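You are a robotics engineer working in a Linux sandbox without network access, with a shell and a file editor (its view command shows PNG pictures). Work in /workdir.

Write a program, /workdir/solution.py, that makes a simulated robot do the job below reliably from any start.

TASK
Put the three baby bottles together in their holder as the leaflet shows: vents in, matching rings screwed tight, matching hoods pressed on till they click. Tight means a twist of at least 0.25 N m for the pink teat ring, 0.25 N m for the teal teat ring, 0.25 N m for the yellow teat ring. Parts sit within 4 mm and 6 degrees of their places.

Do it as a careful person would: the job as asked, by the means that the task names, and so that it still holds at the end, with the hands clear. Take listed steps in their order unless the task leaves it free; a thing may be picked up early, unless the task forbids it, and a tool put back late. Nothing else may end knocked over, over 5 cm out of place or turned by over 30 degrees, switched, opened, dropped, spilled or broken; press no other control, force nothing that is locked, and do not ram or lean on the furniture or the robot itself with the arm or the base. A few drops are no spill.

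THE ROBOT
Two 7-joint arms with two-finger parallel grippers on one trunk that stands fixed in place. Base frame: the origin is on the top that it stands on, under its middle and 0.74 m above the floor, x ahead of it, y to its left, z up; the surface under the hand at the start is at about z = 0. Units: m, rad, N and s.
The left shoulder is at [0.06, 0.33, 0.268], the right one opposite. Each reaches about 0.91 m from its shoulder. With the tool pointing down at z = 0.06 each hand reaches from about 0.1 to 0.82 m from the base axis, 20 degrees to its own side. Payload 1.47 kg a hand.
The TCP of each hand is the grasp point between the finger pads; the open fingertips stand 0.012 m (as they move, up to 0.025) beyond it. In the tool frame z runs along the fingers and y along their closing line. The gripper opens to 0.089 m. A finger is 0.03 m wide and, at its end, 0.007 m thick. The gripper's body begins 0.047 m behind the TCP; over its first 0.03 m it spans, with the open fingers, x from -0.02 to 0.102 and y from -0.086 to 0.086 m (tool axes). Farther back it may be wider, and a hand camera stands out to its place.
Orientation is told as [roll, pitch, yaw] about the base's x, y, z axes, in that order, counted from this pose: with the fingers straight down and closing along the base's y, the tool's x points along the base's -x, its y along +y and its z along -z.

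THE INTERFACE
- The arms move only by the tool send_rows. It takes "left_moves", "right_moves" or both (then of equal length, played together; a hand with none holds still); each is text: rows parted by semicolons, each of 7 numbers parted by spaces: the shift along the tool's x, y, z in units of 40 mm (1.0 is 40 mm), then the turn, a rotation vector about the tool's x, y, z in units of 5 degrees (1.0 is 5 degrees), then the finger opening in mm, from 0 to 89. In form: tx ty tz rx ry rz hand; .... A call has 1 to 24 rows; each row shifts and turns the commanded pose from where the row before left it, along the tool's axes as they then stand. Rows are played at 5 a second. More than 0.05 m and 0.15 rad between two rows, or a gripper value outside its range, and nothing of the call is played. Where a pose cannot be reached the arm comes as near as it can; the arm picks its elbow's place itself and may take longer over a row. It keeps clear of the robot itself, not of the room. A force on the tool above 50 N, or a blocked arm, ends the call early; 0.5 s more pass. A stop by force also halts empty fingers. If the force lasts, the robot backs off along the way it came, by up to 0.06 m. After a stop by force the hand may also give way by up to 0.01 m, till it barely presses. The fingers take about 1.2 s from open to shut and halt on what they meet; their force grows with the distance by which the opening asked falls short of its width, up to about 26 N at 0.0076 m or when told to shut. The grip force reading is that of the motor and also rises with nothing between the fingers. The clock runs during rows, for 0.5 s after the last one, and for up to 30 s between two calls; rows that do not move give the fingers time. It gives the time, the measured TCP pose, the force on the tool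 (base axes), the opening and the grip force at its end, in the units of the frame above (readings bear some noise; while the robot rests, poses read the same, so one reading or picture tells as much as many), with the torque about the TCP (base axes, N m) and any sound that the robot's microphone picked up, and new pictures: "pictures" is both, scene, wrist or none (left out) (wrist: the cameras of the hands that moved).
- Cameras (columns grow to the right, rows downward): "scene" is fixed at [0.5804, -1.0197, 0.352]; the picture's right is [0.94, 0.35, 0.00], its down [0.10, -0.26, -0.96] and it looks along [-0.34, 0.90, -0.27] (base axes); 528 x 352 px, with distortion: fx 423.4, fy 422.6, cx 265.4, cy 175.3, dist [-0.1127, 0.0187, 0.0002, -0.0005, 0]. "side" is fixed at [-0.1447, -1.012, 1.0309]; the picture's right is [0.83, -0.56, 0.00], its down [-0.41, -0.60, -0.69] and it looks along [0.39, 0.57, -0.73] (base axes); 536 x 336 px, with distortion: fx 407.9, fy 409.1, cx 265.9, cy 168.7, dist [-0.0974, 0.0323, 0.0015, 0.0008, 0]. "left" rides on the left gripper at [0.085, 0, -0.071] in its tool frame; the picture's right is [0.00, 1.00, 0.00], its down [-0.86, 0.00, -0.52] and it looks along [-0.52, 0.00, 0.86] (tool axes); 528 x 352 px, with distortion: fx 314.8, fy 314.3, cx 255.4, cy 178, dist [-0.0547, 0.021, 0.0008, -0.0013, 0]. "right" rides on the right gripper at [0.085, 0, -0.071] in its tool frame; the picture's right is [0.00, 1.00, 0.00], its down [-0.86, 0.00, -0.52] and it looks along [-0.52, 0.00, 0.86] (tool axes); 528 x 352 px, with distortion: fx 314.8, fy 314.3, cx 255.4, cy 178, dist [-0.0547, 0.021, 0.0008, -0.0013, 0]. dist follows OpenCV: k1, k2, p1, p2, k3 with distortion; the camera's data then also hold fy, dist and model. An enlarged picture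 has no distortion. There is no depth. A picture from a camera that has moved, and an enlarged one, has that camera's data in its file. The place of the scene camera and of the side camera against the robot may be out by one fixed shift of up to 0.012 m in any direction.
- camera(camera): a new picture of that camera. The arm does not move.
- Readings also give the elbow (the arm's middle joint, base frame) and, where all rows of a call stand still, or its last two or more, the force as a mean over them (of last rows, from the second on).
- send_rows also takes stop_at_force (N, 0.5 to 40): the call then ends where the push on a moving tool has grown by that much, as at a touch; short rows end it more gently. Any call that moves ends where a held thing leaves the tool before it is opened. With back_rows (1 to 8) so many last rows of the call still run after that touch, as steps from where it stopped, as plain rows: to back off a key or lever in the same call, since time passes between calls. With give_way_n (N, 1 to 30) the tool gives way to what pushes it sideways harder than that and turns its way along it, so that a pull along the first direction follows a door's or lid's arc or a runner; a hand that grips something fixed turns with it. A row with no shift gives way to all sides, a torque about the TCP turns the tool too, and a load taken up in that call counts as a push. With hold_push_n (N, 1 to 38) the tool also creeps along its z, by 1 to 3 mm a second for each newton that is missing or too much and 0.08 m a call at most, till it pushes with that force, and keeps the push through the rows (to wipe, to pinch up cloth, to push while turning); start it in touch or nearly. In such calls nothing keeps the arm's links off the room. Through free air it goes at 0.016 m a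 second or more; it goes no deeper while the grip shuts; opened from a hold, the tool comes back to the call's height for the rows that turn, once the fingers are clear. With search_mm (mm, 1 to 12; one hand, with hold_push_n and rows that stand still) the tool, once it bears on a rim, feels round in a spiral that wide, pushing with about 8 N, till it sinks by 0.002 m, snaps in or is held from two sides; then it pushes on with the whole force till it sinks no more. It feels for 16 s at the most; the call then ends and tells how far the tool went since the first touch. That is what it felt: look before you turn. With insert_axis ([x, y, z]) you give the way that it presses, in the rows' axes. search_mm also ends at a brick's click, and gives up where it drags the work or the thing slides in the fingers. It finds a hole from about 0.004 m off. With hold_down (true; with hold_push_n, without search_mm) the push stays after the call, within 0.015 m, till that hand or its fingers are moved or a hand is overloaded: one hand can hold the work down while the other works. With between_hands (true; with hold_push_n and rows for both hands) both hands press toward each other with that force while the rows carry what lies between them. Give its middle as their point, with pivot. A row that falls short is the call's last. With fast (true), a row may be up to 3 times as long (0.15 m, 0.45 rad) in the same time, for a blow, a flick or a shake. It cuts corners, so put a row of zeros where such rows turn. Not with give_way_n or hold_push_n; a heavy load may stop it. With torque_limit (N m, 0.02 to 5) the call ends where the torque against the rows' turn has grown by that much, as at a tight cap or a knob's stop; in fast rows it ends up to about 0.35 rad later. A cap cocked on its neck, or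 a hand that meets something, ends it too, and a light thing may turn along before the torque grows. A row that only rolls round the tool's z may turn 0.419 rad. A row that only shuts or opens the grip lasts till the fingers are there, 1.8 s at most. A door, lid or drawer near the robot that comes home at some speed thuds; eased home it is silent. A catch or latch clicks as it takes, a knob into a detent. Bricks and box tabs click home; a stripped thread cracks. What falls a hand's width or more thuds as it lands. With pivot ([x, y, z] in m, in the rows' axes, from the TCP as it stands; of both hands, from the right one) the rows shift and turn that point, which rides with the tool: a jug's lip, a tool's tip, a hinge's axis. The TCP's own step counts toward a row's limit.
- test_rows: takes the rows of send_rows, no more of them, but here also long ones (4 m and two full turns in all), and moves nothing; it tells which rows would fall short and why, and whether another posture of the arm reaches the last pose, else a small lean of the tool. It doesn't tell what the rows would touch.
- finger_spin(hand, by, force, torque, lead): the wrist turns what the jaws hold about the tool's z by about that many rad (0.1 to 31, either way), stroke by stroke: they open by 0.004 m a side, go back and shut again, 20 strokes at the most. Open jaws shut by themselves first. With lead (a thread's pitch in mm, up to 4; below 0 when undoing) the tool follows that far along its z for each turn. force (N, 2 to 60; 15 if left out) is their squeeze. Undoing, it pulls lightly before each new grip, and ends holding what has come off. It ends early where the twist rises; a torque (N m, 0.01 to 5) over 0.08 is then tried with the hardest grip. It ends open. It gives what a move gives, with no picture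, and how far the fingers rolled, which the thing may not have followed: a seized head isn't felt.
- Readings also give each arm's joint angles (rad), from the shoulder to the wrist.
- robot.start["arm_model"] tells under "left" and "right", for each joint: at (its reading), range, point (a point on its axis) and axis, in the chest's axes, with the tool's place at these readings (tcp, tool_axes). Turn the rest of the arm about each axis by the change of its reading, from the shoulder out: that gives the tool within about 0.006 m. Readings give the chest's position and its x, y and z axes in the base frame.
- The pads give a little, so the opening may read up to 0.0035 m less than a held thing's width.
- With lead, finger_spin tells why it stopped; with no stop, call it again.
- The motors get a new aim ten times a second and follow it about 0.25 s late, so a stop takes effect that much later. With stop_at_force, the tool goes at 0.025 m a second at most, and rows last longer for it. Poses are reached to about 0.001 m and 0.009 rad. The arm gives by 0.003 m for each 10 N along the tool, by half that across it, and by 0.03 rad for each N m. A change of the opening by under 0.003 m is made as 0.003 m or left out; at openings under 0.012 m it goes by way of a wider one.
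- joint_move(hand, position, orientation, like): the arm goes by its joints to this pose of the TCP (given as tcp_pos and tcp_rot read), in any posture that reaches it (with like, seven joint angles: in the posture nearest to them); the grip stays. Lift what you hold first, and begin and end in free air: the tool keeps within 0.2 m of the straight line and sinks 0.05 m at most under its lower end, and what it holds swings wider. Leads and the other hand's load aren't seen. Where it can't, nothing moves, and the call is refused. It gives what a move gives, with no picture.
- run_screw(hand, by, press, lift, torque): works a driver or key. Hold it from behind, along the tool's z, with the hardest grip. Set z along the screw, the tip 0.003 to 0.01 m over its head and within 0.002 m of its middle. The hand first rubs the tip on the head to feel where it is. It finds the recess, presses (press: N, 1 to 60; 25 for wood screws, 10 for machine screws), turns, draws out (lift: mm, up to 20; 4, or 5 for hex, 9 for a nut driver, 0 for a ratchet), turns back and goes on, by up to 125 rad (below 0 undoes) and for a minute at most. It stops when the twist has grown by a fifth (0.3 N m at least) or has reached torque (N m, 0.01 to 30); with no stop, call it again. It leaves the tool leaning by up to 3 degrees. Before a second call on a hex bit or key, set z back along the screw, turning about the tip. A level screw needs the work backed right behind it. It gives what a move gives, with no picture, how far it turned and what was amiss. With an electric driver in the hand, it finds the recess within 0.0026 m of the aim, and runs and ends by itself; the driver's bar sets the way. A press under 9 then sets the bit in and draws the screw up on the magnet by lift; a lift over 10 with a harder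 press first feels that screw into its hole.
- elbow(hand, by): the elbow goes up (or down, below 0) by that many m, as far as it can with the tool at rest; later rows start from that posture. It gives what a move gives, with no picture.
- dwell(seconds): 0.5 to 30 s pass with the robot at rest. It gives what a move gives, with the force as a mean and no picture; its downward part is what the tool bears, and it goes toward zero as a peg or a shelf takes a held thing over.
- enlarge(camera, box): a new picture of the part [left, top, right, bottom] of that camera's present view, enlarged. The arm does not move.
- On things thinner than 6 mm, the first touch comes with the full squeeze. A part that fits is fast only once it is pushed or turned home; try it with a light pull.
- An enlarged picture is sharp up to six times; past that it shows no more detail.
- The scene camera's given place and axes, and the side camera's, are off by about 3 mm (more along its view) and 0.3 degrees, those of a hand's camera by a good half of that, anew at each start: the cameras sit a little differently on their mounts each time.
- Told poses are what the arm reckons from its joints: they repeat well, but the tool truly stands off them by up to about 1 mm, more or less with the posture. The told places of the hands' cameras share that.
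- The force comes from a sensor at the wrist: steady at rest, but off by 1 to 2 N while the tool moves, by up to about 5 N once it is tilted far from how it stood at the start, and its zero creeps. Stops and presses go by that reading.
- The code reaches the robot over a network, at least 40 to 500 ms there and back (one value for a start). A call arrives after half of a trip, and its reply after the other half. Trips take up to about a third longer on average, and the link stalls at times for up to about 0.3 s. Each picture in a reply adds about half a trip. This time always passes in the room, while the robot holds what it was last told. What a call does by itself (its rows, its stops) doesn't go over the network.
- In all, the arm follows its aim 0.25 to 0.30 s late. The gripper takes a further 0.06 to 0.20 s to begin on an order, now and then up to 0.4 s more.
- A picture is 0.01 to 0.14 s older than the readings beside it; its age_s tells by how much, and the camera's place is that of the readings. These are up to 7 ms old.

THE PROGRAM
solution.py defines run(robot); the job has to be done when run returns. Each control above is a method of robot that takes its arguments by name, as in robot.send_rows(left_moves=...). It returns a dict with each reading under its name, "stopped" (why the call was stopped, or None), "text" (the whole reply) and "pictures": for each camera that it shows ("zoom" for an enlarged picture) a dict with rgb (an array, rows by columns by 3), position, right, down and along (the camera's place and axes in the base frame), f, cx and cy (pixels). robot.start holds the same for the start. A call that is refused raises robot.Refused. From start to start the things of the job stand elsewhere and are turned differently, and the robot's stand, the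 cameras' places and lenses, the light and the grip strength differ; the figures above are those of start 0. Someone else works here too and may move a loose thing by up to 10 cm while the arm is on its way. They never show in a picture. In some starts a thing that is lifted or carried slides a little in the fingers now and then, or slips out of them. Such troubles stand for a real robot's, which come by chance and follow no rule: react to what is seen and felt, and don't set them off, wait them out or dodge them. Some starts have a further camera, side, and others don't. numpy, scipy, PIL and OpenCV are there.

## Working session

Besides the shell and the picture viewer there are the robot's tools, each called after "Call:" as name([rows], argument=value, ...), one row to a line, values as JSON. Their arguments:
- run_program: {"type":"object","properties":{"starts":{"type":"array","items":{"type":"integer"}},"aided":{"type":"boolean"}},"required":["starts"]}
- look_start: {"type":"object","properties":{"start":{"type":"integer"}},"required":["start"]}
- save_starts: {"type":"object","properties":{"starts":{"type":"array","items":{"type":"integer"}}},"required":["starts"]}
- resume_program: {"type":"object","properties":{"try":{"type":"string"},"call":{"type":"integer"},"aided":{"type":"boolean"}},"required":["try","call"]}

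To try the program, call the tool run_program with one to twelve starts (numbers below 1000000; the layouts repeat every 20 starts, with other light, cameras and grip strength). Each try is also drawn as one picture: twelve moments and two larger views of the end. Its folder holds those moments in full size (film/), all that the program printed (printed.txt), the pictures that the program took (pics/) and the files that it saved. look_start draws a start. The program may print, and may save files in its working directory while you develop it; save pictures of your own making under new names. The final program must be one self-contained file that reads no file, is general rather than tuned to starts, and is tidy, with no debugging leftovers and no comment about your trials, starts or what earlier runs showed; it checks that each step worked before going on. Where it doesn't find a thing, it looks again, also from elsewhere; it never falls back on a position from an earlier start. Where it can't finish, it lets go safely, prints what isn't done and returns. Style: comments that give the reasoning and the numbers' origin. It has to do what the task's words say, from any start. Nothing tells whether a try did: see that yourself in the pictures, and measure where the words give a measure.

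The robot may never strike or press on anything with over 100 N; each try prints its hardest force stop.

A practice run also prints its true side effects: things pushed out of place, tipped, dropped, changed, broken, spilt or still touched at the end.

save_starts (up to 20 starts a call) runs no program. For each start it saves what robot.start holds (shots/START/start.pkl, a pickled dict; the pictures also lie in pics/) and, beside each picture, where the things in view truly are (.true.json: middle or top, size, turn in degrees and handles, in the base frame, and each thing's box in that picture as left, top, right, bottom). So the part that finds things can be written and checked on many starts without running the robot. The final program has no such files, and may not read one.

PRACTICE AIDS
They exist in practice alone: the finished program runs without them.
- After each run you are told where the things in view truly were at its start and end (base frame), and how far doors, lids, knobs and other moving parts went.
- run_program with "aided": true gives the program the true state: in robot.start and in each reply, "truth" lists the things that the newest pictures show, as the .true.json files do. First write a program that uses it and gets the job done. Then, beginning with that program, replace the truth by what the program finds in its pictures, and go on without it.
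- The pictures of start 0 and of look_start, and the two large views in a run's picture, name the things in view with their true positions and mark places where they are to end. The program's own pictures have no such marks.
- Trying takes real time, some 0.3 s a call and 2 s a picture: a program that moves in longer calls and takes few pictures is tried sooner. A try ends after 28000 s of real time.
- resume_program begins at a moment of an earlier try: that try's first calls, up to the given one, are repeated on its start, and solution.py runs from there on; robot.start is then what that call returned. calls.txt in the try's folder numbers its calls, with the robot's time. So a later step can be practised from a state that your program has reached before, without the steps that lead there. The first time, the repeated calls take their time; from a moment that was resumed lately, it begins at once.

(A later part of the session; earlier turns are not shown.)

```bash
cd /workdir && cat src/40_vision.py
```

```text
# ----------------------------------------------------------------------------- reading pictures

DISC = cv2.getStructuringElement(cv2.MORPH_ELLIPSE, (5, 5))


def classify(rgb):
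    """Label each pixel. The hue bands leave some 8 degrees round what the plastics show in warm and
    in cool light. Table and white differ in 3 log G - 2 log R - log B, which the light's warmth
    hardly changes: it is about 0.5 for the green table and 0 for white."""
    smooth = cv2.GaussianBlur(rgb, (0, 0), 0.8)
    hue, sat, val = cv2.split(cv2.cvtColor(smooth.astype(np.float32) / 255, cv2.COLOR_RGB2HSV))
    labels = np.where(np.log(smooth + np.float32(4)) @ np.float32([-2, 3, -1]) > 0.24, TABLE, PLAIN).astype(np.uint8)
    # The table's deep shadows come near yellow in warm light, so yellow has to be brighter.
    for colour, low, high, pale, dark in (("pink", 322, 368, 0.2, 0.14), ("teal", 135, 184, 0.38, 0.12),
                                          ("yellow", 28, 62, 0.58, 0.27), ("blue", 184, 230, 0.2, 0.14)):
        labels[((hue - low) % 360 < high - low) & (sat > pale) & (val > dark)] = PAINT[colour]
    return labels


def fill(image, pixels, value):
    """Paint the convex hull of some pixel places."""
    hull = cv2.convexHull(np.clip(pixels, -2e4, 2e4).astype(np.float32))
    cv2.fillConvexPoly(image, np.round(hull * 16).astype(np.int32), int(value), shift=4)


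class View:
    """A picture without its distortion, labelled, and the hand camera that took it. The camera's
    place is reckoned from the tool's pose (p, R), so that seeing and reaching share their errors.
    mount: that camera's error of place and turn, in its own axes, shared by all its views."""

    def __init__(self, picture, p, R, mount):
        self.f = np.array([picture["f"], picture.get("fy", picture["f"])])
        self.centre = np.array([picture["cx"], picture["cy"]])
        self.K = np.array([[self.f[0], 0, self.centre[0]], [0, self.f[1], self.centre[1]], [0, 0, 1]])
        rgb = cv2.undistort(np.ascontiguousarray(picture["rgb"]), self.K, np.array(picture.get("dist", np.zeros(5)), float))
        self.image, self.labels = cv2.GaussianBlur(rgb.astype(np.float32), (0, 0), 0.6), classify(rgb)
        self.size = np.array(rgb.shape[1::-1])
        self.backdrop = np.zeros(self.labels.shape, bool)  # where colours are not those of parts
        self.told = p + R @ CAMERA_AT, R @ CAMERA_AXES
        self.mount, self.error = mount, np.zeros(6)  # the error is the arm's own in this posture
        self.place()

    def place(self):
        error = self.mount + self.error
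        self.position, self.axes = self.told[0] + self.told[1] @ error[:3], self.told[1] @ turn(error[3:])

    def project(self, points):
        local = (points - self.position) @ self.axes
        return local[..., :2] / np.maximum(local[..., 2:], 0.01) * self.f + self.centre

    def rays(self, pixels):
        flat = (pixels - self.centre) / self.f
        return np.concatenate([flat, np.ones_like(flat[..., :1])], -1) @ self.axes.T

    def on_plane(self, pixel, height):
        ray = self.rays(np.asarray(pixel, float))
        return self.position + ray * (height - self.position[2]) / min(ray[2], -0.05)

    def scale(self, point):
        """Pixels per metre at a point."""
        return self.f[0] / max((point - self.position) @ self.axes[:, 2], 0.01)

    def hide(self, centres, radii):
        """Blank out what these spheres cover."""
        ahead = (centres - self.position) @ self.axes[:, 2] > radii + 0.005
        sight = unit(centres[ahead] - self.position)
        a = unit(np.cross(sight, self.axes[:, 1]))
        circle = heading(np.arange(12) * np.pi / 6)
        rims = centres[ahead, None] + 1.1 * radii[ahead, None, None] * (circle @ np.stack([a, np.cross(sight, a), sight], 1))
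        for rim in rims:
            fill(self.labels, self.project(rim), UNKNOWN)

    def mask(self, thing):
        """The pixels that a thing covers, with two more all round."""
        covered = np.zeros(self.labels.shape, np.uint8)
        for _, points in thing.pieces():
            if ((points - self.position) @ self.axes[:, 2]).max() > 0.01:
                fill(covered, self.project(points), 1)
        return cv2.dilate(covered, DISC) > 0

    def far_first(self, thing):
        return sorted(thing.pieces(), key=lambda piece: -norm(piece[1].mean(0) - self.position))

    def drawing(self, thing):
        """The window round a thing, the labels that it would show there, and the share of it that
        falls inside the picture. None if it is out of view."""
        pieces = self.far_first(thing)
        pixels = [self.project(points) for _, points in pieces]
        rim, every = int(min(0.006 * self.scale(thing.middle), 20)) + 5, np.vstack(pixels)
        low, high = np.floor(every.min(0)) - rim, np.ceil(every.max(0)) + rim + 1
        corner, far = np.maximum(low, 0).astype(int), np.minimum(high, self.size).astype(int)
        if (far <= corner).any():
            return None
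        drawn = np.zeros((far - corner)[::-1], np.uint8)
        for (look, _), piece in zip(pieces, pixels):
            fill(drawn, piece - corner, look)
        if isinstance(thing, Part) and thing.shape in (RING, HOOD) and (self.position - thing.base) @ thing.axis < 0:
            # Its mouth faces the camera, and may be too dark to show a colour.
            mouth = thing.base + 0.025 * heading(np.arange(16) * np.pi / 8) @ frame_about(thing.axis).T
            fill(drawn, self.project(mouth) - corner, CLEAR)
        grown = cv2.dilate(drawn, cv2.getStructuringElement(cv2.MORPH_ELLIPSE, (2 * rim + 1, 2 * rim + 1)))
        drawn[(grown > 0) & (drawn == 0)] = RIM
        return np.s_[corner[1]:far[1], corner[0]:far[0]], drawn, np.prod(far - corner) / np.prod(high - low)

    def votes(self, thing):
        """For and against a thing being there, as shares of its area. Other things may stand in
        front of it, so only the bare table, or its colour where none should be, speaks against it."""
        drawing = self.drawing(thing)
        if drawing is None:
            return np.zeros(2)
        window, drawn, share = drawing
        # Colours bleed by two pixels, so nothing that near a border counts against it.
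        inner = cv2.morphologyEx(drawn, cv2.MORPH_GRADIENT, DISC) == 0
        pairs, own = drawn * 10 + self.labels[window], thing.paint
        count, clash = (np.bincount(p.ravel(), minlength=100).reshape(10, 10) for p in (pairs, pairs[inner]))
        good, bad, area = count[own, own], clash[own, TABLE] + 2 * clash[RIM, own], count[own].sum()
        if own != PLAIN:  # a ring's teat counts as far as the ring itself shows
            good += count[PLAIN, PLAIN] * good / max(area, 1)
            bad += clash[PLAIN, own] + clash[PLAIN, TABLE] + clash[own, PLAIN] / 4
            area += count[PLAIN].sum() + count[CLEAR].sum() / 6
        return np.array([good, bad]) * share / max(area, 30)

    def outline(self, thing):
        """Points on a thing's outline: in space, in the picture, their outward normals and looks."""
        hulls = []
        for look, points in self.far_first(thing):
            pixels = self.project(points)
            order = cv2.convexHull(np.clip(pixels, -2e4, 2e4).astype(np.float32), returnPoints=False)[:, 0]
            step = np.roll(pixels[order], -1, 0) - pixels[order]
            hulls.append((look, points[order], pixels[order], norm(step), unit(step[:, ::-1] * [1, -1])))
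        found = []
        for i, (look, points, pixels, lengths, normals) in enumerate(hulls):
            ends = np.cumsum(lengths + 1e-9)  # far outside the picture, a hull may shrink to a point
            along = np.linspace(0, ends[-1], int(np.clip(ends[-1] / 3, 8, 150)), endpoint=False)
            edge = np.searchsorted(ends, along, side="right")
            back = ((ends[edge] - along) / (lengths[edge] + 1e-9))[:, None]
            sample = points[edge] * back + points[(edge + 1) % len(points)] * (1 - back)
            at = self.project(sample)
            keep = (at > 2).all(1) & (at < self.size - 3).all(1) & ((sample - self.position) @ self.axes[:, 2] > 0.03)
            on_paint = np.zeros(len(at), bool)
            for k, (its_look, _, corners, _, outward) in enumerate(hulls):
                out = [(u @ outward.T - (corners * outward).sum(1)).max(1) for u in (at, at + 2 * normals[edge])]
                if k > i or (k < i and its_look == look):  # no edge shows behind a piece or on a like one
                    keep &= (out[0] > -0.05) & (out[1] > 1.2)
                elif k < i:
                    on_paint |= out[1] < -2
            # A clear piece has no edge of its own, but the paint behind it ends there.
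            sense, look, keep = (-1, thing.paint, keep & on_paint) if look == CLEAR else (1, look, keep)
            found.append((sample[keep], at[keep], sense * normals[edge][keep], np.full(keep.sum(), look)))
        return [np.concatenate(column) for column in zip(*found)]

    def edges(self, thing, reach, others):
        """Search up to reach (m) across a thing's outline for the edge in the picture. Gives the
        outline's points where there is one, the directions in space across it, how far out the
        edge lies (m), and at how many points it could be looked for."""
        points, pixels, normals, looks = self.outline(thing)
        clear = ~hidden(points, self.position, [o for o in others if o is not thing])
        points, pixels, normals, looks = points[clear], pixels[clear], normals[clear], looks[clear]
        if len(points) < 4:
            return points[:0], points[:0], np.zeros(0), 0
        half = int(np.clip(reach * self.scale(thing.middle), 2, 40)) + 3
        offsets = np.arange(-half, half + 1.0)
        line = (pixels[:, None] + offsets[:, None] * normals[:, None]).astype(np.float32)
        colours = cv2.remap(self.image, line[..., 0], line[..., 1], cv2.INTER_LINEAR)
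        labels = cv2.remap(self.labels, line[..., 0], line[..., 1], cv2.INTER_NEAREST)
        inside = labels == looks[:, None]
        outside = ~inside & (labels != UNKNOWN)
        # A shadow's edge changes the brightness alone, so for colours little but the hue counts.
        change, beyond = colours[:, 2:] - colours[:, :-2], unit(np.roll(colours, -2, 1)[:, 1:-1] + 2)
        slope = norm(change - np.where(looks == PLAIN, 0, 0.7)[:, None, None] * beyond * np.sum(change * beyond, 2, keepdims=True))
        score = slope[:, 2:-2] * (inside[:, :-6] | inside[:, 1:-5]) * (outside[:, 6:] | outside[:, 5:-1])
        score *= (labels[:, 6:] != UNKNOWN) * np.exp(-(offsets[3:-3] / half) ** 2)
        best, rows = score.argmax(1), np.arange(len(score))
        before, peak, after = (slope[rows, best + 2 + k] for k in (-1, 0, 1))
        found = offsets[best + 3] + np.clip((after - before) / np.maximum(2 * (2 * peak - before - after), 1e-3), -1, 1)
        found -= 0.5 * (looks == PLAIN)  # white blooms by half a pixel
        good = score[rows, best] > 5
        across = unit(np.cross(self.rays(pixels + normals[:, ::-1] * [-1, 1]), self.rays(pixels)))
        depth = (points - self.position) @ self.axes[:, 2]
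        edge = self.position + self.rays(pixels + found[:, None] * normals) * depth[:, None]
        # A teat's outline is lost against a white background.
        lost = (looks == PLAIN) & inside[:, half + 3] & isinstance(thing, Part)
        looked = np.sum((labels[:, half + 3] != UNKNOWN) & ~lost)
        return points[good], across[good], np.sum((edge - points) * across, 1)[good], looked


def hidden(points, camera, things):
    """Which points lie behind one of the things: each line of sight is walked in safe steps."""
    covered = np.zeros(len(points), bool)
    if len(points) == 0:
        return covered
    way, far, middle = unit(camera - points), norm(camera - points), points.mean(0)
    for thing in things:
        offset, sight = thing.middle - middle, unit(camera - middle)
        spread = norm(points - middle).max() + (0.065 if isinstance(thing, Part) else 0.3)
        if norm(offset - sight * max(offset @ sight, 0)) < spread:
            walked = np.full(len(points), 0.002)
            for _ in range(8):
                gap = thing.distance(points + way * walked[:, None])
                covered |= gap < 0.0005
                walked = np.minimum(walked + np.maximum(1.3 * gap, 0.004), far)
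    return covered


def evidence(views, thing):
    """How many views' worth of a thing is seen where it is supposed to be, less what speaks
    against it, and how one-sided that is (1: nothing against it, -1: nothing for it)."""
    good, bad = np.sum([view.votes(thing) for view in views], 0)
    return good - bad, (good - bad) / (good + bad + 0.02)


def fit(views, things, others=(), reaches=(0.012, 0.007, 0.004, 0.003), together=False, calibrate=False):
    """Move things till their outlines lie on the edges in the views (Gauss-Newton, with outliers
    weighed down), each by itself or together. With calibrate, the cameras' errors are unknowns too, with the specified
    spreads: 1.7 mm and 0.17 degrees for a mount, and under 1 mm for the arm in each posture."""
    mounts = list({id(view.mount): view.mount for view in views}.values())
    blocks = things + (views + mounts if calibrate else [])
    count = 1 if together else len(blocks)
    slot = {id(block): 6 * (i % count) + np.arange(6) for i, block in enumerate(blocks)}
    prior, moved = np.zeros((6 * count, 6 * count)), np.zeros(6 * count)
    for block in blocks:
        if isinstance(block, View):
            axes, spread = np.eye(3), [0.0005] * 3 + [0.001] * 3
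        elif isinstance(block, np.ndarray):
            axes, spread = np.eye(3), [0.0015] * 3 + [0.003] * 3
        else:
            axes, spread = block.freedom()
        both = np.kron(np.eye(2), axes)
        prior[np.ix_(slot[id(block)], slot[id(block)])] = both / np.square(spread) @ both.T
    for reach in reaches:
        normal, pull = prior.copy(), -prior @ moved
        for view in views:
            for thing in things:
                points, across, offset, _ = view.edges(thing, reach, (*things, *others))
                if len(points) < 4:
                    continue
                J = np.zeros((len(points), len(moved)))
                J[:, slot[id(thing)]] = np.hstack([across, np.cross(points - thing.middle, across)])
                if calibrate:
                    lever = np.cross(points - view.position, across)
                    J[:, slot[id(view)]] = J[:, slot[id(view.mount)]] = -np.hstack([across @ view.axes, lever @ view.axes])
                # An edge is good to half a pixel, the shapes to 0.3 mm; neighbours err alike.
                noise = np.hypot(0.5 / view.scale(thing.middle), 0.0003)
                weight = min(0.4, 25 / len(points)) / (noise ** 2 * (1 + (offset / max(reach / 3, noise)) ** 2) ** 2)
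                normal += J.T @ (J * weight[:, None])
                pull += J.T @ (weight * offset)
        step = np.linalg.solve(normal, pull)
        moved += step
        for block in blocks:
            change = step[slot[id(block)]]
            if isinstance(block, View):
                block.error += change
            elif isinstance(block, np.ndarray):
                block += change
            else:
                block.move(change[:3], change[3:])
        for view in views:
            view.place()


def find_fixture(views, kind, others=()):
    """A white thing of that kind in its place, or None. The views are laid onto the plane of its
    first box's top, where that face is white in all of them and has table round it in at least one."""
    cell, corner, size = 0.004, np.array([-0.15, -0.8]), (270, 400)
    (_, _, z), half, _ = kind.BOXES[0]
    white, seen, table = np.zeros((3, *size[::-1]), np.float32)
    cols, rows = np.arange(size[0]), np.arange(size[1])[:, None]
    for view in views:
        plane = np.column_stack([(cell, 0, 0), (0, cell, 0), np.append(corner, z + half[2]) - view.position])
        H = view.K @ view.axes.T @ plane
        labels = cv2.warpPerspective(view.labels, H, size, flags=cv2.INTER_NEAREST | cv2.WARP_INVERSE_MAP)
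        labels[cols * H[2, 0] + rows * H[2, 1] < -H[2, 2]] = UNKNOWN  # behind the camera
        white += (labels == PLAIN) - 2.0 * (labels == TABLE)
        seen += labels != UNKNOWN
        table = np.maximum(table, labels == TABLE)
    white /= np.maximum(seen, 1)
    grid = np.stack(np.meshgrid(*[np.arange(-62, 63) * cell] * 2), -1)
    scores, yaws = [], np.radians(np.arange(*kind.YAWS, 4))
    for yaw in yaws:
        out = (np.abs(grid @ turn(UP * yaw)[:2, :2]) - half[:2]).max(-1)
        face, strip = np.float32(out < 0), np.float32((out > 0.002) & (out < 0.016))
        scores.append(cv2.filter2D(white, -1, face / face.sum()) + cv2.filter2D(table, -1, strip / strip.sum()))
    scores, best, most = np.array(scores), None, 0
    scores[:, :, (corner[0] + cell * cols < kind.NEAREST) | (corner[0] + cell * cols > 0.85)] = -9
    for _ in range(6):
        k, row, col = np.unravel_index(scores.argmax(), scores.shape)
        scores[:, max(row - 12, 0):row + 13, max(col - 12, 0):col + 13] = -9
        guess = kind(corner + cell * np.array([col, row]), yaws[k])
        if all(norm(guess.base - o.base) > 0.07 for o in others if isinstance(o, Fixture)):
            fit(views, [guess], others, reaches=(0.016, 0.012, 0.009, 0.007, 0.005, 0.003))
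            # A stretch of wall or floor may match as closely, but only with a little of the outline.
            support = edge_support(views, guess, others)
            amount = edge_support(views, guess, others, doubt=1000)
            if support > kind.SUPPORT and amount > most:
                best, most = guess, amount
    return best


def edge_counts(views, thing, others=()):
    """At how many points of a thing's outline the views show its edge, and at how many they could."""
    near = looked = 0
    for view in views:
        offsets, count = view.edges(thing, 0.004, others)[2:]
        near, looked = near + np.sum(np.abs(offsets) < 1.2 / view.scale(thing.middle) + 0.001), looked + count
    return near, looked


def edge_support(views, thing, others=(), doubt=20):
    """The share of these, with doubt more points counted as showing no edge."""
    near, looked = edge_counts(views, thing, others)
    return near / (looked + doubt)


def read_labels(views, holder):
    """The colours of the holder's wells from the labels on its side, or None if they don't show."""
    shown = np.zeros((3, 3))
    patch = np.stack(np.meshgrid(np.linspace(-0.012, 0.012, 5), [0], np.linspace(0.012, 0.02, 3)), -1).reshape(-1, 3)
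    for view, side, well in itertools.product(views, (-1, 1), range(3)):
        points = holder.to_world(patch + [holder.WELLS[well], side * holder.BOXES[0][1][1], 0])
        facing = unit(view.position - points[0]) @ holder.axes[:, 1] * side
        pixels = view.project(points).round().astype(int)
        if facing > 0.15 and (pixels >= 0).all() and (pixels < view.size).all():
            labels = view.labels[pixels[:, 1], pixels[:, 0]]
            shown[well] += [facing * np.mean(labels == PAINT[colour]) for colour in COLOURS]
    ranked = sorted(itertools.permutations(range(3)), key=lambda order: -shown[range(3), order].sum())
    best, second = (shown[range(3), order].sum() for order in ranked[:2])
    return [COLOURS[i] for i in ranked[0]] if best - second > 0.3 and best > 1.3 * second else None


def strays(view, paint, things):
    """The blobs of a colour that none of the things accounts for: (area, pixel of the middle)."""
    left = np.uint8((view.labels == paint) & ~view.backdrop)
    for drawing in (view.drawing(thing) for thing in things if paint in thing.paints):
        if drawing:
            left[drawing[0]][drawing[1] > 0] = 0
    _, _, stats, centres = cv2.connectedComponentsWithStats(left)
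    for pixels, centre in zip(stats[1:, cv2.CC_STAT_AREA], centres[1:]):
        spot = view.on_plane(centre, 0.025)
        area = pixels / view.scale(spot) ** 2
        if 2.5e-4 < area < 0.02 and norm(spot[:2]) < 1.0:  # from a quarter of a vent to four bottles
            yield area, centre


def find_parts(views, wanted, others, resting=True):
    """Look for loose parts and put them where they are seen. Each stray blob of their colour is
    matched with each way that they can lie, and the best matches are fitted in all views."""
    for paint in sorted({part.paint for part in wanted}):
        missing, candidates = [part for part in wanted if part.paint == paint], []
        kinds = list({part.shape: part for part in missing}.values())
        blobs = [(area, view, centre) for view in views for area, centre in strays(view, paint, others)]
        for _, view, centre in sorted(blobs, key=lambda blob: -blob[0])[:30 if resting else 4]:
            explained = [guess for _, sure, guess in candidates if sure > 0.85]
            if all(norm(centre - c) > 6 for _, c in strays(view, paint, others + explained)):
                continue
            guesses = sorted(blob_guesses(view, centre, kinds, resting), key=lambda g: -np.subtract(*view.votes(g)))
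            best = sorted(guesses[:8 if resting else 120], key=lambda g: -evidence(views, g)[0])[:2 if resting else 5]
            for guess in best + [g for g in guesses if g.tilt == 0 and resting and g not in best]:
                fit(views, [guess], others)
                amount, sure = evidence(views, guess)
                candidates.append((amount * (0.3 + edge_support(views, guess, others)), sure, guess))
        for amount, sure, guess in sorted(candidates, key=lambda candidate: -candidate[0]):
            part = next((part for part in missing if part.shape is guess.shape), None)
            core = guess.spheres()[:, :3]
            apart = all(thing.distance(core).min() > -0.002 for thing in others
                        if not (guess.hollow and thing.paint == PAINT["blue"]) and (resting or not thing.hollow))
            if part and amount > 0.4 and sure > 0.55 and apart:
                part.put(guess)
                missing.remove(part)
                others = others + [part]


def blob_guesses(view, centre, kinds, resting):
    """Poses of each kind of part, placed so that its colour's middle shows at a pixel: either as
    it can rest on the table, or at any tilt and height, as it might lie on other things."""
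    for kind in kinds:
        for tilt in kind.shape.rests if resting else np.linspace(0, np.pi, 7):
            for towards in np.arange(0, 2 * np.pi, 7 if np.sin(tilt) < 0.3 else np.pi / 8 if resting else np.pi / 6):
                for height in (0,) if resting else (0.005, 0.032, 0.07, 0.12):
                    guess = kind.rested(tilt, towards)
                    guess.move(view.on_plane(centre, guess.middle[2] + height) - guess.middle)
                    guess.resting, drawing, z = resting, view.drawing(guess), guess.middle[2]
                    rows, cols = np.nonzero(drawing[1] == guess.paint) if drawing else ((), ())
                    if len(rows):
                        drawn = [cols.mean() + drawing[0][1].start, rows.mean() + drawing[0][0].start]
                        guess.move(view.on_plane(centre, z) - view.on_plane(drawn, z))
                        yield guess
```

```bash
cd /workdir && cat src/50_motion.py
```

```text
# ----------------------------------------------------------------------------- moving


class Trouble(Exception):
    """A step did not work; whoever catches this looks again and tries anew."""


class Replan(Trouble):
    """Things are about where they were, but the plan won't do; no survey is needed."""


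class Mast(Fixture):
    """The clamp and pole between the arms, triangulated from pictures, and ample room for the head
    on top of the pole. Its x is the base's -y."""
    BOXES = [((0, 0, 0.04), (0.052, 0.052, 0.05), 0), ((0, -0.028, 0.10), (0.03, 0.105, 0.025), 0),
             ((0, -0.095, 0.46), (0.02, 0.02, 0.38), 0.253), ((0, -0.13, 0.98), (0.11, 0.20, 0.24), 0)]


class Unseen(Fixture):
    """Until the leaflet is found, the far side of the table counts as taken up to above its height."""
    BOXES = [((0.85, 0, 0), (0.27, 1, 0.29), 0), ((0.85, 0, 0), (0.37, 1, 0.19), 0)]


class Scene:
    """What is believed to be where."""

    def __init__(self):
        self.parts = [Part(shape, "blue" if shape is VENT else colour) for shape in SHAPES for colour in COLOURS]
        self.stacks = {colour: [] for colour in COLOURS}  # the parts in each well, from the bottom up
        self.holder = self.stand = self.leaflet = None
        self.mast = Mast(yaw=-np.pi / 2)
        self.crowded = []  # points round which the hands have lacked room

    def things(self):
        return [part for part in self.parts if part.seen] + [f for f in (self.holder, self.stand, self.leaflet) if f]

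    def loose(self):
        return [part for part in self.parts if not any(part in stack for stack in self.stacks.values())]

    def seat(self, part, colour):
        """The part as it would sit next in a well."""
        stack = self.stacks[colour]
        below = stack[-1].base if stack else self.holder.well(colour)
        return part.copy([below[0], below[1], part.shape.seat], UP)

    def fits(self, part, colour):
        """Does a part come next in a well?"""
        return part.colour in (colour, "blue") and SHAPES.index(part.shape) == len(self.stacks[colour])

    def under(self, colour):
        return [self.holder, *self.stacks[colour]]

    def distance(self, points, skip=()):
        """From each point to the nearest thing, up to 0.15 m; the table itself is not counted."""
        far_side = self.leaflet.wall_distance(points) if self.leaflet else Unseen().distance(points)
        out = np.minimum(np.minimum(self.mast.distance(points), far_side), 0.15)
        low = points[..., 2] < 0.36
        for thing in self.things():
            if thing not in skip:
                out[low] = np.minimum(out[low], thing.distance(points[low]))
        return out


def sphere_gaps(a, ra, b, rb):
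    """Least gap between two sets of spheres, for each of the leading index's cases."""
    a, b = a.astype(np.float32), b.astype(np.float32)
    square = (a * a).sum(-1)[..., None] + (b * b).sum(-1)[..., None, :] - 2 * a @ np.swapaxes(b, -1, -2)
    return (np.sqrt(np.maximum(square, 0)) - (ra[:, None] + rb).astype(np.float32)).min((-1, -2))


class Mover:
    """The robot's two arms: where they are, what they hold, and how to move them safely."""

    THING_GAP, ROBOT_GAP = 0.025, 0.025  # kept on the way from one place to the next
    TRAVEL_HEIGHT = 0.14  # above any loose part, even one that someone has moved meanwhile

    def __init__(self, robot, scene):
        self.robot, self.scene, self.state = robot, scene, robot.start
        chest = np.array(robot.start["chest position"])
        self.arms = {h: Arm(robot.start["arm_model"][h], chest) for h in HANDS}
        self.aim = {h: self.pose(h) for h in HANDS}  # the commanded pose, which rows start from
        self.asked = {h: self.opening(h) for h in HANDS}  # the commanded opening
        self.load = {h: None for h in HANDS}  # the part in the hand, placed in the tool's frame
        self.unreached = {h: [] for h in HANDS}  # postures from which the robot would not go on
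        self.heard = ""  # the sounds so far
        self.random = np.random.default_rng(0)

    # --- readings

    def pose(self, hand):
        R = Rotation.from_euler("xyz", self.state[hand + "_tcp_rot"]).as_matrix() @ TOOL_DOWN
        return np.array(self.state[hand + "_tcp_pos"]), R

    def joints(self, hand):
        return np.array(self.state[hand + "_joint angles"])

    def opening(self, hand):
        return self.state[hand + "_opening"]

    def force(self, hand):
        return np.array(self.state[hand + "_wrist_force"])

    def call(self, name, **arguments):
        self.state = getattr(self.robot, name)(**arguments)
        self.heard += str(self.state.get("heard") or "")

    # --- clearances

    def tool_spheres(self, hand):
        spheres = hand_spheres(self.opening(hand))
        return np.vstack([spheres, self.load[hand].spheres()]) if self.load[hand] else spheres

    def body(self, hand, q=None):
        """The spheres of an arm as it stands, or in a posture."""
        centres, radii = self.arms[hand].spheres(self.joints(hand) if q is None else q, self.tool_spheres(hand))
        return centres[0], radii

    def robot_gap(self, hand, centres, radii, beside=None):
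        """Least gap to the arm's own earlier links and to the other arm (or the spheres given for it)."""
        link = np.append(self.arms[hand].link, np.full(len(radii) - len(ARM_SPHERES), 8))
        gap = sphere_gaps(centres, radii, *(beside or self.body(other(hand))))
        # The spheres are some 5 mm fatter than the links, which shows where the arm folds up;
        # from its own column, though, the robot keeps 10 mm more than they do.
        for late, early, leeway in ((link >= 5, link <= 1, -0.003), (link >= 5, link == 2, 0.012),
                                    (link == 8, (link == 3) | (link == 4), 0.012)):
            gap = np.minimum(gap, leeway + sphere_gaps(centres[:, late], radii[late], centres[:, early], radii[early]))
        return gap

    def gaps(self, hand, q, spheres, skip=(), beside=None):
        """For each posture: least gap to the things, to the table and to the robot."""
        centres, radii = self.arms[hand].spheres(q, spheres)
        moving = np.append(self.arms[hand].link >= 2, np.ones(len(spheres), bool))
        things = (self.scene.distance(centres[:, moving], skip) - radii[moving]).min(1)
        table = (centres[:, moving, 2] - radii[moving]).min(1)
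        return things, table, self.robot_gap(hand, centres, radii, beside)

    def slack(self, hand, q):
        """By how much each posture is clear enough for travelling. The elbow has to be up, too:
        joint_move swaps a posture in which it rises by less than about a quarter for another one."""
        things, table, robot = self.gaps(hand, q, self.tool_spheres(hand))
        return np.minimum.reduce([things - self.THING_GAP, (table - self.TRAVEL_HEIGHT) / 3, robot - self.ROBOT_GAP,
                                  (self.arms[hand].elbow_rise(q) - 0.28) / 10])

    # --- travelling by the joints

    def route(self, hand, goal):
        """Postures that lead to the goal in straight joint moves (a two-tree random search), or None."""
        start = self.joints(hand)
        at_ends = self.slack(hand, np.array([start, goal]))

        def between(a, b):
            return a + (b - a) * np.linspace(0, 1, int(np.abs(b - a).max() / 0.04) + 2)[:, None]

        def fine(q):
            # An end may itself be tight; the demand then grows with the distance from it.
            allowed = [s - 0.003 + 0.02 * np.abs(q - e).max(1) for s, e in zip(at_ends, (start, goal))]
            return self.slack(hand, q) >= np.minimum(0, np.minimum(*allowed))

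        def grow(tree, towards):
            near = int(np.argmin(norm((np.array([q for q, _ in tree]) - towards) * JOINT_WEIGHTS)))
            line = between(tree[near][0], towards)
            good = fine(line)
            steps = len(line) - 1 if good.all() else np.argmin(good) - 3
            if steps > 0:
                tree.append((line[steps], near))
            return good.all()

        def branch(tree):
            path, i = [], len(tree) - 1
            while i is not None:
                path.append(tree[i][0])
                i = tree[i][1]
            return path

        trees = [(start, None)], [(goal, None)]
        joined = grow(trees[0], goal)
        for attempt in range(500):
            if joined:
                break
            a, b = trees[attempt % 2], trees[1 - attempt % 2]
            # The tight spots are at the ends, so half of the samples lie round one of them.
            sample = start + (goal - start) * np.clip(self.random.uniform(-0.5, 1.5, 1 + 6 * (attempt % 3 == 0)), 0, 1)
            sample += self.random.normal(size=7) * [1, 1, 0.4, 1, 0.6, 1, 1] * min(0.25 + attempt / 150, 0.8)
            sample[1] -= 0.3  # leaning back draws the hand in and up
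            sample[5] = max(sample[5], min(start[5], goal[5], 0.4))  # the wrist is not flipped without need
            limits = self.arms[hand].limits
            grow(a, np.clip(sample, limits[:, 0] + 0.2, limits[:, 1] - 0.15))
            joined = grow(b, a[-1][0])
        if not joined:
            return None
        path = branch(trees[0])[::-1] + branch(trees[1])[1:] if len(trees[1]) > 1 else branch(trees[0])[::-1]
        if norm(path[-1] - goal) > 1e-9:
            path.append(goal)
        short = [0]
        while short[-1] < len(path) - 1:
            short.append(next(j for j in range(len(path) - 1, short[-1], -1)
                              if j == short[-1] + 1 or fine(between(path[short[-1]], path[j])).all()))
        return [path[i] for i in short]

    def legs(self, hand, a, b, bow):
        """Split a joint move till each leg is one that joint_move takes as it is: the tool within
        bow of its chord (0.2 m are allowed) and 0.035 m under its lower end (0.05 m are allowed).
        It also tips a load the shortest way from its first slant to its last, whatever the joints do."""
        share = np.linspace(0, 1, 11)[:, None]
        p, R = self.arms[hand].pose(a + (b - a) * share)
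        chord, slant = (x[0] + (x[-1] - x[0]) * share for x in (p, R[:, 2]))
        if (norm(p - chord).max() < bow and p[:, 2].min() > min(p[0, 2], p[-1, 2]) - 0.035
                and not (self.load[hand] and (angle_between(R[:, 2], slant).max() > 0.08 or abs(b[6] - a[6]) > 2.5))):
            return [b]
        return self.legs(hand, a, (a + b) / 2, bow) + self.legs(hand, (a + b) / 2, b, bow)

    def travel(self, hand, goal):
        """Go to a posture along a checked route; False if there is none. Where the robot refuses a
        leg or takes another posture than the one asked, a new route is sought from there."""
        for attempt in range(4):
            path = self.route(hand, goal)
            if path is None:
                return False
            legs = [q for a, b in zip(path, path[1:]) for q in self.legs(hand, a, b, 0.15 / (1 + 2 * attempt))]
            if all(self.leg(hand, q) for q in legs):
                return True
        return False

    def leg(self, hand, q):
        """One joint move. With a load the robot refuses some, near a straight wrist; the tool is then
        led along the same path by rows. Tells whether the arm has come to about that posture."""
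        arm, start = self.arms[hand], self.joints(hand)
        p, R = arm.pose(q)
        try:
            self.call("joint_move", hand=hand, position=p.tolist(), like=q.tolist(),
                      orientation=Rotation.from_matrix(R @ TOOL_DOWN).as_euler("xyz").tolist())
        except self.robot.Refused:
            if not self.load[hand]:
                return False
            count = int(np.abs(q - start) @ [1, 1, 1, 1, 0.4, 0.4, 0.4] / 0.04) + 2  # within a row's limits
            self.trace(hand, list(zip(*arm.pose(np.linspace(start, q, count)[1:]))))
        now, axes = self.pose(hand)
        there = not self.state["stopped"] and norm(now - p) < 0.005 and norm(turn_between(axes, R)) < 0.05
        self.aim[hand] = (p, R) if there else (now, axes)
        if self.state["stopped"]:
            raise Trouble(f"the {hand} arm was stopped: {self.state['stopped']}")
        return there and np.abs(self.joints(hand) - q).max() < 0.5

    def parked(self, hand):
        """Out to the side, with the tool down."""
        arm = self.arms[hand]
        return np.array([arm.side * arm.axes[0, 2] * 1.35, -0.35, 0, 2.05, 0, 1.44, np.clip(self.joints(hand)[6], -2.5, 2.5)])

    def park(self, hand):
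        return np.abs(self.joints(hand) - self.parked(hand)).max() < 0.2 or self.travel(hand, self.parked(hand))

    def use(self, hand):
        """Get the other arm out of this one's way, this one giving way first if it has to."""
        if not (self.park(other(hand)) or (self.park(hand) and self.park(other(hand)))):
            raise Trouble(f"no clear way for the {other(hand)} arm")

    # --- moving by rows

    def trace(self, hand, poses, **options):
        """Lead the tool through poses, one a row. Gives why the call stopped, or None."""
        for first in range(0, len(poses), 24):
            chain, lines = [self.aim[hand]] + poses[first:first + 24], []
            for (p0, R0), (p, R) in zip(chain, chain[1:]):
                numbers = [*((p - p0) @ R0 / 0.04), *(np.degrees(turn_between(R0, R)) / 5), self.asked[hand] * 1000]
                lines.append(" ".join(f"{n:.5f}" for n in numbers))
            self.call("send_rows", **{hand + "_moves": ";".join(lines)}, **options)
            # After a stop or a held push, the robot's aim is about where the tool is.
            self.aim[hand] = self.pose(hand) if self.state["stopped"] or "hold_push_n" in options else chain[-1]
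            if self.state["stopped"]:
                return self.state["stopped"]

    def rows(self, hand, p=None, R=None, step=0.025, least=1, **options):
        """Move the tool straight to (p, R), by step or 0.1 rad a row at the most."""
        p0, R0 = self.aim[hand]
        shift, spin = np.zeros(3) if p is None else p - p0, np.zeros(3) if R is None else turn_between(R0, R)
        count = int(max(least, np.ceil(norm(shift) / step), np.ceil(norm(spin) / 0.1)))
        return self.trace(hand, [(p0 + shift * k, R0 @ turn(spin * k)) for k in np.arange(1, count + 1) / count], **options)

    def slide(self, hand, p, R=None, **options):
        """A straight move that has to get there. Rows that the robot can't follow end short silently."""
        R = self.aim[hand][1] if R is None else R
        for _ in range(3):  # after a stop the aim is known only to a few mm, which a second go makes up
            stopped = self.rows(hand, p, R, **options)
            now, axes = self.pose(hand)
            if not stopped and norm(now - p) < 0.0015 and norm(turn_between(axes, R)) < 0.02:
                return
            self.aim[hand] = now, axes
            if stopped or norm(now - p) > 0.02:
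                break
        if stopped:
            raise Trouble(f"the {hand} hand was stopped: {stopped}")
        if norm(now - p) > 0.003 or norm(turn_between(axes, R)) > 0.05:
            self.unreached[hand].append(self.joints(hand))
            raise Replan(f"the {hand} hand can't get there")

    def grip(self, hand, opening):
        self.asked[hand] = min(opening, FULLY_OPEN)
        self.rows(hand)

    def press(self, hand, newtons, free, deepest):
        """Push down with a force, free being the reading in the air, but not below the TCP height
        deepest. The arm gives 0.3 mm a newton; 1.5 mm a row keeps the push from overshooting."""
        for _ in range(5):
            short = newtons - (self.force(hand)[2] - free)
            if abs(short) < 1.5 or (short > 0 and self.pose(hand)[0][2] < deepest):
                break
            self.rows(hand, self.aim[hand][0] - UP * np.clip(short * 0.0003, -0.012, 0.004), step=0.0015)
```

```bash
cd /workdir && cat src/60_eyes.py
```

```text
# ----------------------------------------------------------------------------- looking


class Eyes:
    """Keeps the scene up to date with the hand cameras, which see best and can be taken anywhere."""

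    # For the left arm: the camera's place, and the bearing and slant of its view in degrees.
    # With their mirror images, these views show the table from both sides, past the arms' feet.
    SURVEY = [((0.22, 0.50, 0.50), 0, 20), ((0.42, 0.52, 0.48), 180, 28), ((0.48, 0.33, 0.50), -90, 15),
              ((0.42, 0.14, 0.48), 180, 28), ((0.20, 0.12, 0.50), 0, 22)]
    NOOKS = [(0.0, 0.55), (0.0, 0.15), (0.55, 0.3), (0.55, 0.65), (0.25, 0.72), (0.45, 0.05), (-0.08, 0.33)]
    ENOUGH = 40  # points of an outline, 3 pixels apart, to tell by whether a thing is there

    def __init__(self, mover):
        self.mover, self.scene = mover, mover.scene
        self.mounts = {hand: np.zeros(6) for hand in HANDS}
        self.calibrated = False

    # --- taking views

    def view(self, hand, depth=2.0):
        """A picture, with the robot blanked out as far as it is nearer than depth. A part in the
        hand is measured, and then blanked out too."""
        mover, (p, R) = self.mover, self.mover.pose(hand)
        view = View(mover.robot.camera(camera=hand)["pictures"][hand], p, R, self.mounts[hand])
        pad, tip = mover.opening(hand) / 2 - 0.001, finger_reach(mover.opening(hand)) + 0.0015
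        for side in (-1, 1):
            finger = [(x, side * (pad + out), tip - back) for x in (-0.0165, 0.0165)
                      for out, back in ((0, 0), (0.01, 0), (0, 0.07), (0.02, 0.04), (0.04, 0.07))]
            fill(view.labels, view.project(p + finger @ R.T), UNKNOWN)
        hold = mover.load[hand]
        if hold:
            if hold.shape is HOOD:  # its thin wall gives in the grip
                hold.pinch[1] = max(1 - mover.opening(hand) / hold.width, 0)
            view.labels[view.mask(self.measure_load(view, hold, p, R))] = UNKNOWN
        for arm in HANDS:
            centres, radii = mover.body(arm)
            near = norm(centres - view.position) - radii < depth
            if arm == hand:
                near[len(ARM_SPHERES) - 4:] = False  # its own wrist is behind the camera
            view.hide(centres[near], radii[near])
        self.set_backdrop(view)
        return view

    def set_backdrop(self, view):
        for thing in filter(None, (self.scene.mast, self.scene.leaflet)):
            view.backdrop |= view.mask(thing)

    @staticmethod
    def measure_load(view, hold, p, R):
        """Where the part now sits in the fingers. Mostly it has stayed put; only if its outline is
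        not there is it sought further off, and swung about the pads."""
        best = hold.carried(p, R, slide=0.001)
        grip = best.at(hold.z)
        fit([view], [best], reaches=(0.003, 0.002, 0.0015))
        most = max(edge_support([view], best) + 0.2, 0.5)  # a change has to fit clearly better
        for swing in (0, 0.25, -0.25, 0.55, -0.55) if most < 0.9 else ():
            part = hold.carried(p, R)
            part.move(np.zeros(3), R[:, 1] * swing)
            part.move(grip - part.at(hold.z))
            fit([view], [part], reaches=(0.012, 0.008, 0.006, 0.004, 0.003, 0.002, 0.0015))
            if edge_support([view], part) > most:
                best, most = part, edge_support([view], part)
        hold.base, hold.axis = (best.base - p) @ R, best.axis @ R
        return best

    def look_from(self, hand, places, alongs, rolls=(0, 0.3, -0.3, 0.6, -0.6)):
        """Take a camera to the handiest of these places. Gives a list of one view, or of none."""
        mover, rolls = self.mover, np.array(rolls)
        mover.use(hand)
        poses = [camera_poses(place, along, rolls) for place, along in zip(places, alongs)]
        q, index = mover.arms[hand].solve(*(np.concatenate(column) for column in zip(*poses)), swivels=(0, 0.6, -0.6))
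        cost = norm((q - mover.joints(hand)) * JOINT_WEIGHTS) + np.abs(q[:, 2]) + 3 * np.abs(rolls[index % len(rolls)])
        clear = mover.slack(hand, q) >= 0 if len(q) else []
        return [self.view(hand)] if any(mover.travel(hand, q[i]) for i in [i for i in np.argsort(cost) if clear[i]][:3]) else []

    def look_at(self, point, bearings, slants=(0.5, 0.25), distances=(0.38,)):
        """One view of a point along one of the bearings, if either camera can get it."""
        things = [thing for thing in self.scene.things() if thing.distance(point[None])[0] > 0.003]
        for slant, hand in itertools.product(slants, HANDS[::1 if point[1] > 0 else -1]):
            alongs = [heading(bearing) * np.sin(slant) - UP * np.cos(slant) for bearing in bearings]
            sights = [(point - along * far, along) for along in alongs for far in distances
                      if not hidden(point[None], point - along * far, things)[0]]
            views = self.look_from(hand, *zip(*sights), rolls=(0, 0.5, -0.5, 1.2, -1.2, np.pi)) if sights else []
            if views:
                return views
        return []

    def look_round(self, point):
        """Views of a point from three sides."""
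        first = self.mover.random.uniform(0, 2.1)
        return [view for k in range(3) for view in self.look_at(point, first + 2.1 * k + np.array([0, 0.5, -0.5]))]

    # --- the whole table

    def survey(self):
        """Look the table over, and bring the scene into line with what shows."""
        scene, mover, views = self.scene, self.mover, []
        for hand in sorted(HANDS, key=lambda hand: -norm(mover.joints(hand) - mover.parked(hand))):
            side = mover.arms[hand].side
            for place, bearing, slant in self.SURVEY:
                along = heading(side * np.radians(bearing)) * np.sin(np.radians(slant)) - UP * np.cos(np.radians(slant))
                views += self.look_from(hand, [np.array(place) * [1, side, 1]], [along])
        self.find_fixtures(views)
        self.check_parts(views)
        find_parts(views, self.missing(), scene.things())
        if not self.calibrated:
            fit(views, [thing for thing in scene.things() if thing is not scene.leaflet], scene.things(),
                reaches=(0.008, 0.006, 0.005, 0.004, 0.003, 0.003), calibrate=True)
            self.calibrated = True
        if scene.holder.order is None:
            self.read_holder(views)
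        self.search(views)

    def find_fixtures(self, views):
        scene = self.scene
        scene.leaflet = find_fixture(views, Leaflet) or scene.leaflet
        for view in views:
            self.set_backdrop(view)
        others = [thing for thing in scene.things() if thing not in (scene.holder, scene.stand)]
        if scene.holder:
            self.follow_holder(views)
        else:
            scene.holder = find_fixture(views, Holder, others)
        if not scene.holder:
            for y in (0.2, -0.2):
                views += self.look_round(np.array([0.25, y, 0.0]))
            scene.holder = find_fixture(views, Holder, others)
        if not scene.holder:
            raise Trouble("the holder is not to be seen")
        scene.stand = find_fixture(views, Stand, others + [scene.holder]) or scene.stand

    def follow_holder(self, views):
        """Fit the holder anew, or find it if it has been moved; what is in it goes along."""
        scene, holder = self.scene, self.scene.holder
        before, others = Holder(holder.base, holder.yaw), [thing for thing in scene.things() if thing is not holder]
        fit(views, [holder], others)
        if edge_support(views, holder, others) < 0.5:
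            found = find_fixture(views, Holder, [thing for thing in others if isinstance(thing, Fixture)]) or before
            holder.base, holder.yaw = found.base, before.yaw + wrap(2 * (found.yaw - before.yaw)) / 2
        if norm(holder.base - before.base) + 0.1 * abs(holder.yaw - before.yaw) > 0.003:
            for part in itertools.chain(*scene.stacks.values()):
                part.base = holder.to_world((part.base - before.base) @ before.axes)

    def check_parts(self, views):
        """Forget the places of the parts that are no longer there."""
        for part in self.scene.loose():
            part.seen = part.seen and self.shows(views, part)
        for stack in self.scene.stacks.values():
            while stack and self.stack_shows(views, stack) is False:
                part = stack.pop()
                part.seen = part.fast = False

    def find_in_wells(self, views):
        """A missing part may be in its seat, where little of it shows."""
        scene = self.scene
        for part, colour in itertools.product(scene.loose(), COLOURS):
            if not part.seen and scene.fits(part, colour):
                seat = scene.seat(part, colour)
                if self.stack_shows(views, scene.stacks[colour] + [seat], least=0.5):
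                    part.put(seat)
                    scene.stacks[colour].append(part)

    def shows(self, views, part, within=0.03):
        """Fit a part where it is believed to be. Is it there?"""
        others, fitted = [thing for thing in self.scene.things() if thing is not part], part.copy()
        fitted.resting = part.resting
        fit(views, [fitted], others)
        amount, sure = evidence(views, fitted)
        there = amount > 0.15 and sure > 0.5 and edge_support(views, fitted, others) > 0.3
        if there and norm(fitted.middle - part.middle) < within:
            part.put(fitted)
            return True
        return False

    def stack_shows(self, views, stack, least=0.3):
        """The same for the parts in a well, which has 2 mm of play. The one on top has to show its
        outline; None if too little of that is in sight to tell."""
        others, fitted = [thing for thing in self.scene.things() if thing not in stack], [part.copy() for part in stack]
        fit(views, fitted, others, reaches=(0.007, 0.004, 0.003, 0.002), together=True)
        counts = [edge_counts(views, part, others + fitted) for part in fitted]
        top_shows = counts[-1][1] >= self.ENOUGH
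        near, looked = counts[-1] if top_shows else np.sum(counts, 0)
        if looked < self.ENOUGH:
            return None
        shift = (fitted[0].base - stack[0].base) * [1, 1, 0]
        if len(views) == 1:  # the more one view slants, the less it tells about the distance
            sight = unit(stack[-1].middle - views[0].position) * [1, 1, 0]
            shift -= sight * (shift @ sight)
        if near < least * looked or norm(shift) > 0.006:
            return False
        for part in stack:
            part.base = part.base + shift
        return True if top_shows else None

    def missing(self):
        held = [hold.part for hold in self.mover.load.values() if hold]
        return [part for part in self.scene.parts if not part.seen and part not in held]

    def search(self, views):
        """Find the parts whose places are unknown: in the views at hand, then from round where they
        were last, then in the nooks that those views show badly."""
        last = [part.middle * [1, 1, 0] for part in self.missing() if part.base.any()]
        nooks = [np.array([x, side * y, 0.0]) for side in (1, -1) for x, y in self.NOOKS]
        for spots in ([], last, nooks):
            if self.missing():
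                for spot in spots:
                    views += self.look_round(spot) if spots is last else self.look_at(spot, np.arange(8) * np.pi / 4)
                self.find_in_wells(views)
                find_parts(views, self.missing(), self.scene.things())
                find_parts(views, self.missing(), self.scene.things(), resting=False)

    def read_holder(self, views):
        """The labels are on one of the holder's long sides; look at either till they can be read."""
        holder = self.scene.holder
        for aside, side in itertools.product((0, 0.5, -0.5), (1, -1)):
            holder.order = read_labels(views, holder)
            if holder.order:
                return
            bearings = holder.yaw - side * np.pi / 2 + aside + np.array([0, 0.25, -0.25])
            views += self.look_at(holder.to_world([0, side * 0.042, 0.016]), bearings, (0.7, 0.5, 0.35), (0.36, 0.3, 0.44))
        raise Trouble("the holder's labels can't be read")

    # --- close by

    def close_view(self, hand, point):
        p, R = self.mover.pose(hand)
        return self.view(hand, depth=norm(point - p - R @ CAMERA_AT) + 0.02)

    def well_shows(self, view, colour):
        """Is a well's stack where it is believed to be, or else the holder? None if neither is in sight."""
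        scene, holder = self.scene, self.scene.holder
        shown = self.stack_shows([view], scene.stacks[colour]) if scene.stacks[colour] else None
        if shown is not None:
            return shown
        fitted, others = Holder(holder.base, holder.yaw), [thing for thing in scene.things() if thing is not holder]
        fit([view], [fitted], others, reaches=(0.007, 0.004, 0.003))
        near, looked = edge_counts([view], fitted, others)
        if looked < self.ENOUGH:
            return None
        if near < 0.4 * looked or norm(fitted.base - holder.base) > 0.008:
            return False
        if not scene.stacks[colour]:
            holder.base, holder.yaw = fitted.base, fitted.yaw
        return True

    def check_round(self, view, point):
        """Make sure that nothing within the hand's sweep of a point has come or gone."""
        things = self.scene.things()
        gone = [part for part in self.scene.loose() if part.seen and norm((part.middle - point)[:2]) < 0.15
                and np.subtract(*view.votes(part)) < -0.3]
        come = [centre for paint in PAINT.values() for area, centre in strays(view, paint, things)
                if area > 6e-4 and norm((view.on_plane(centre, 0.03) - point)[:2]) < 0.15]
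        if gone or come:
            raise Trouble("something has been moved")
```

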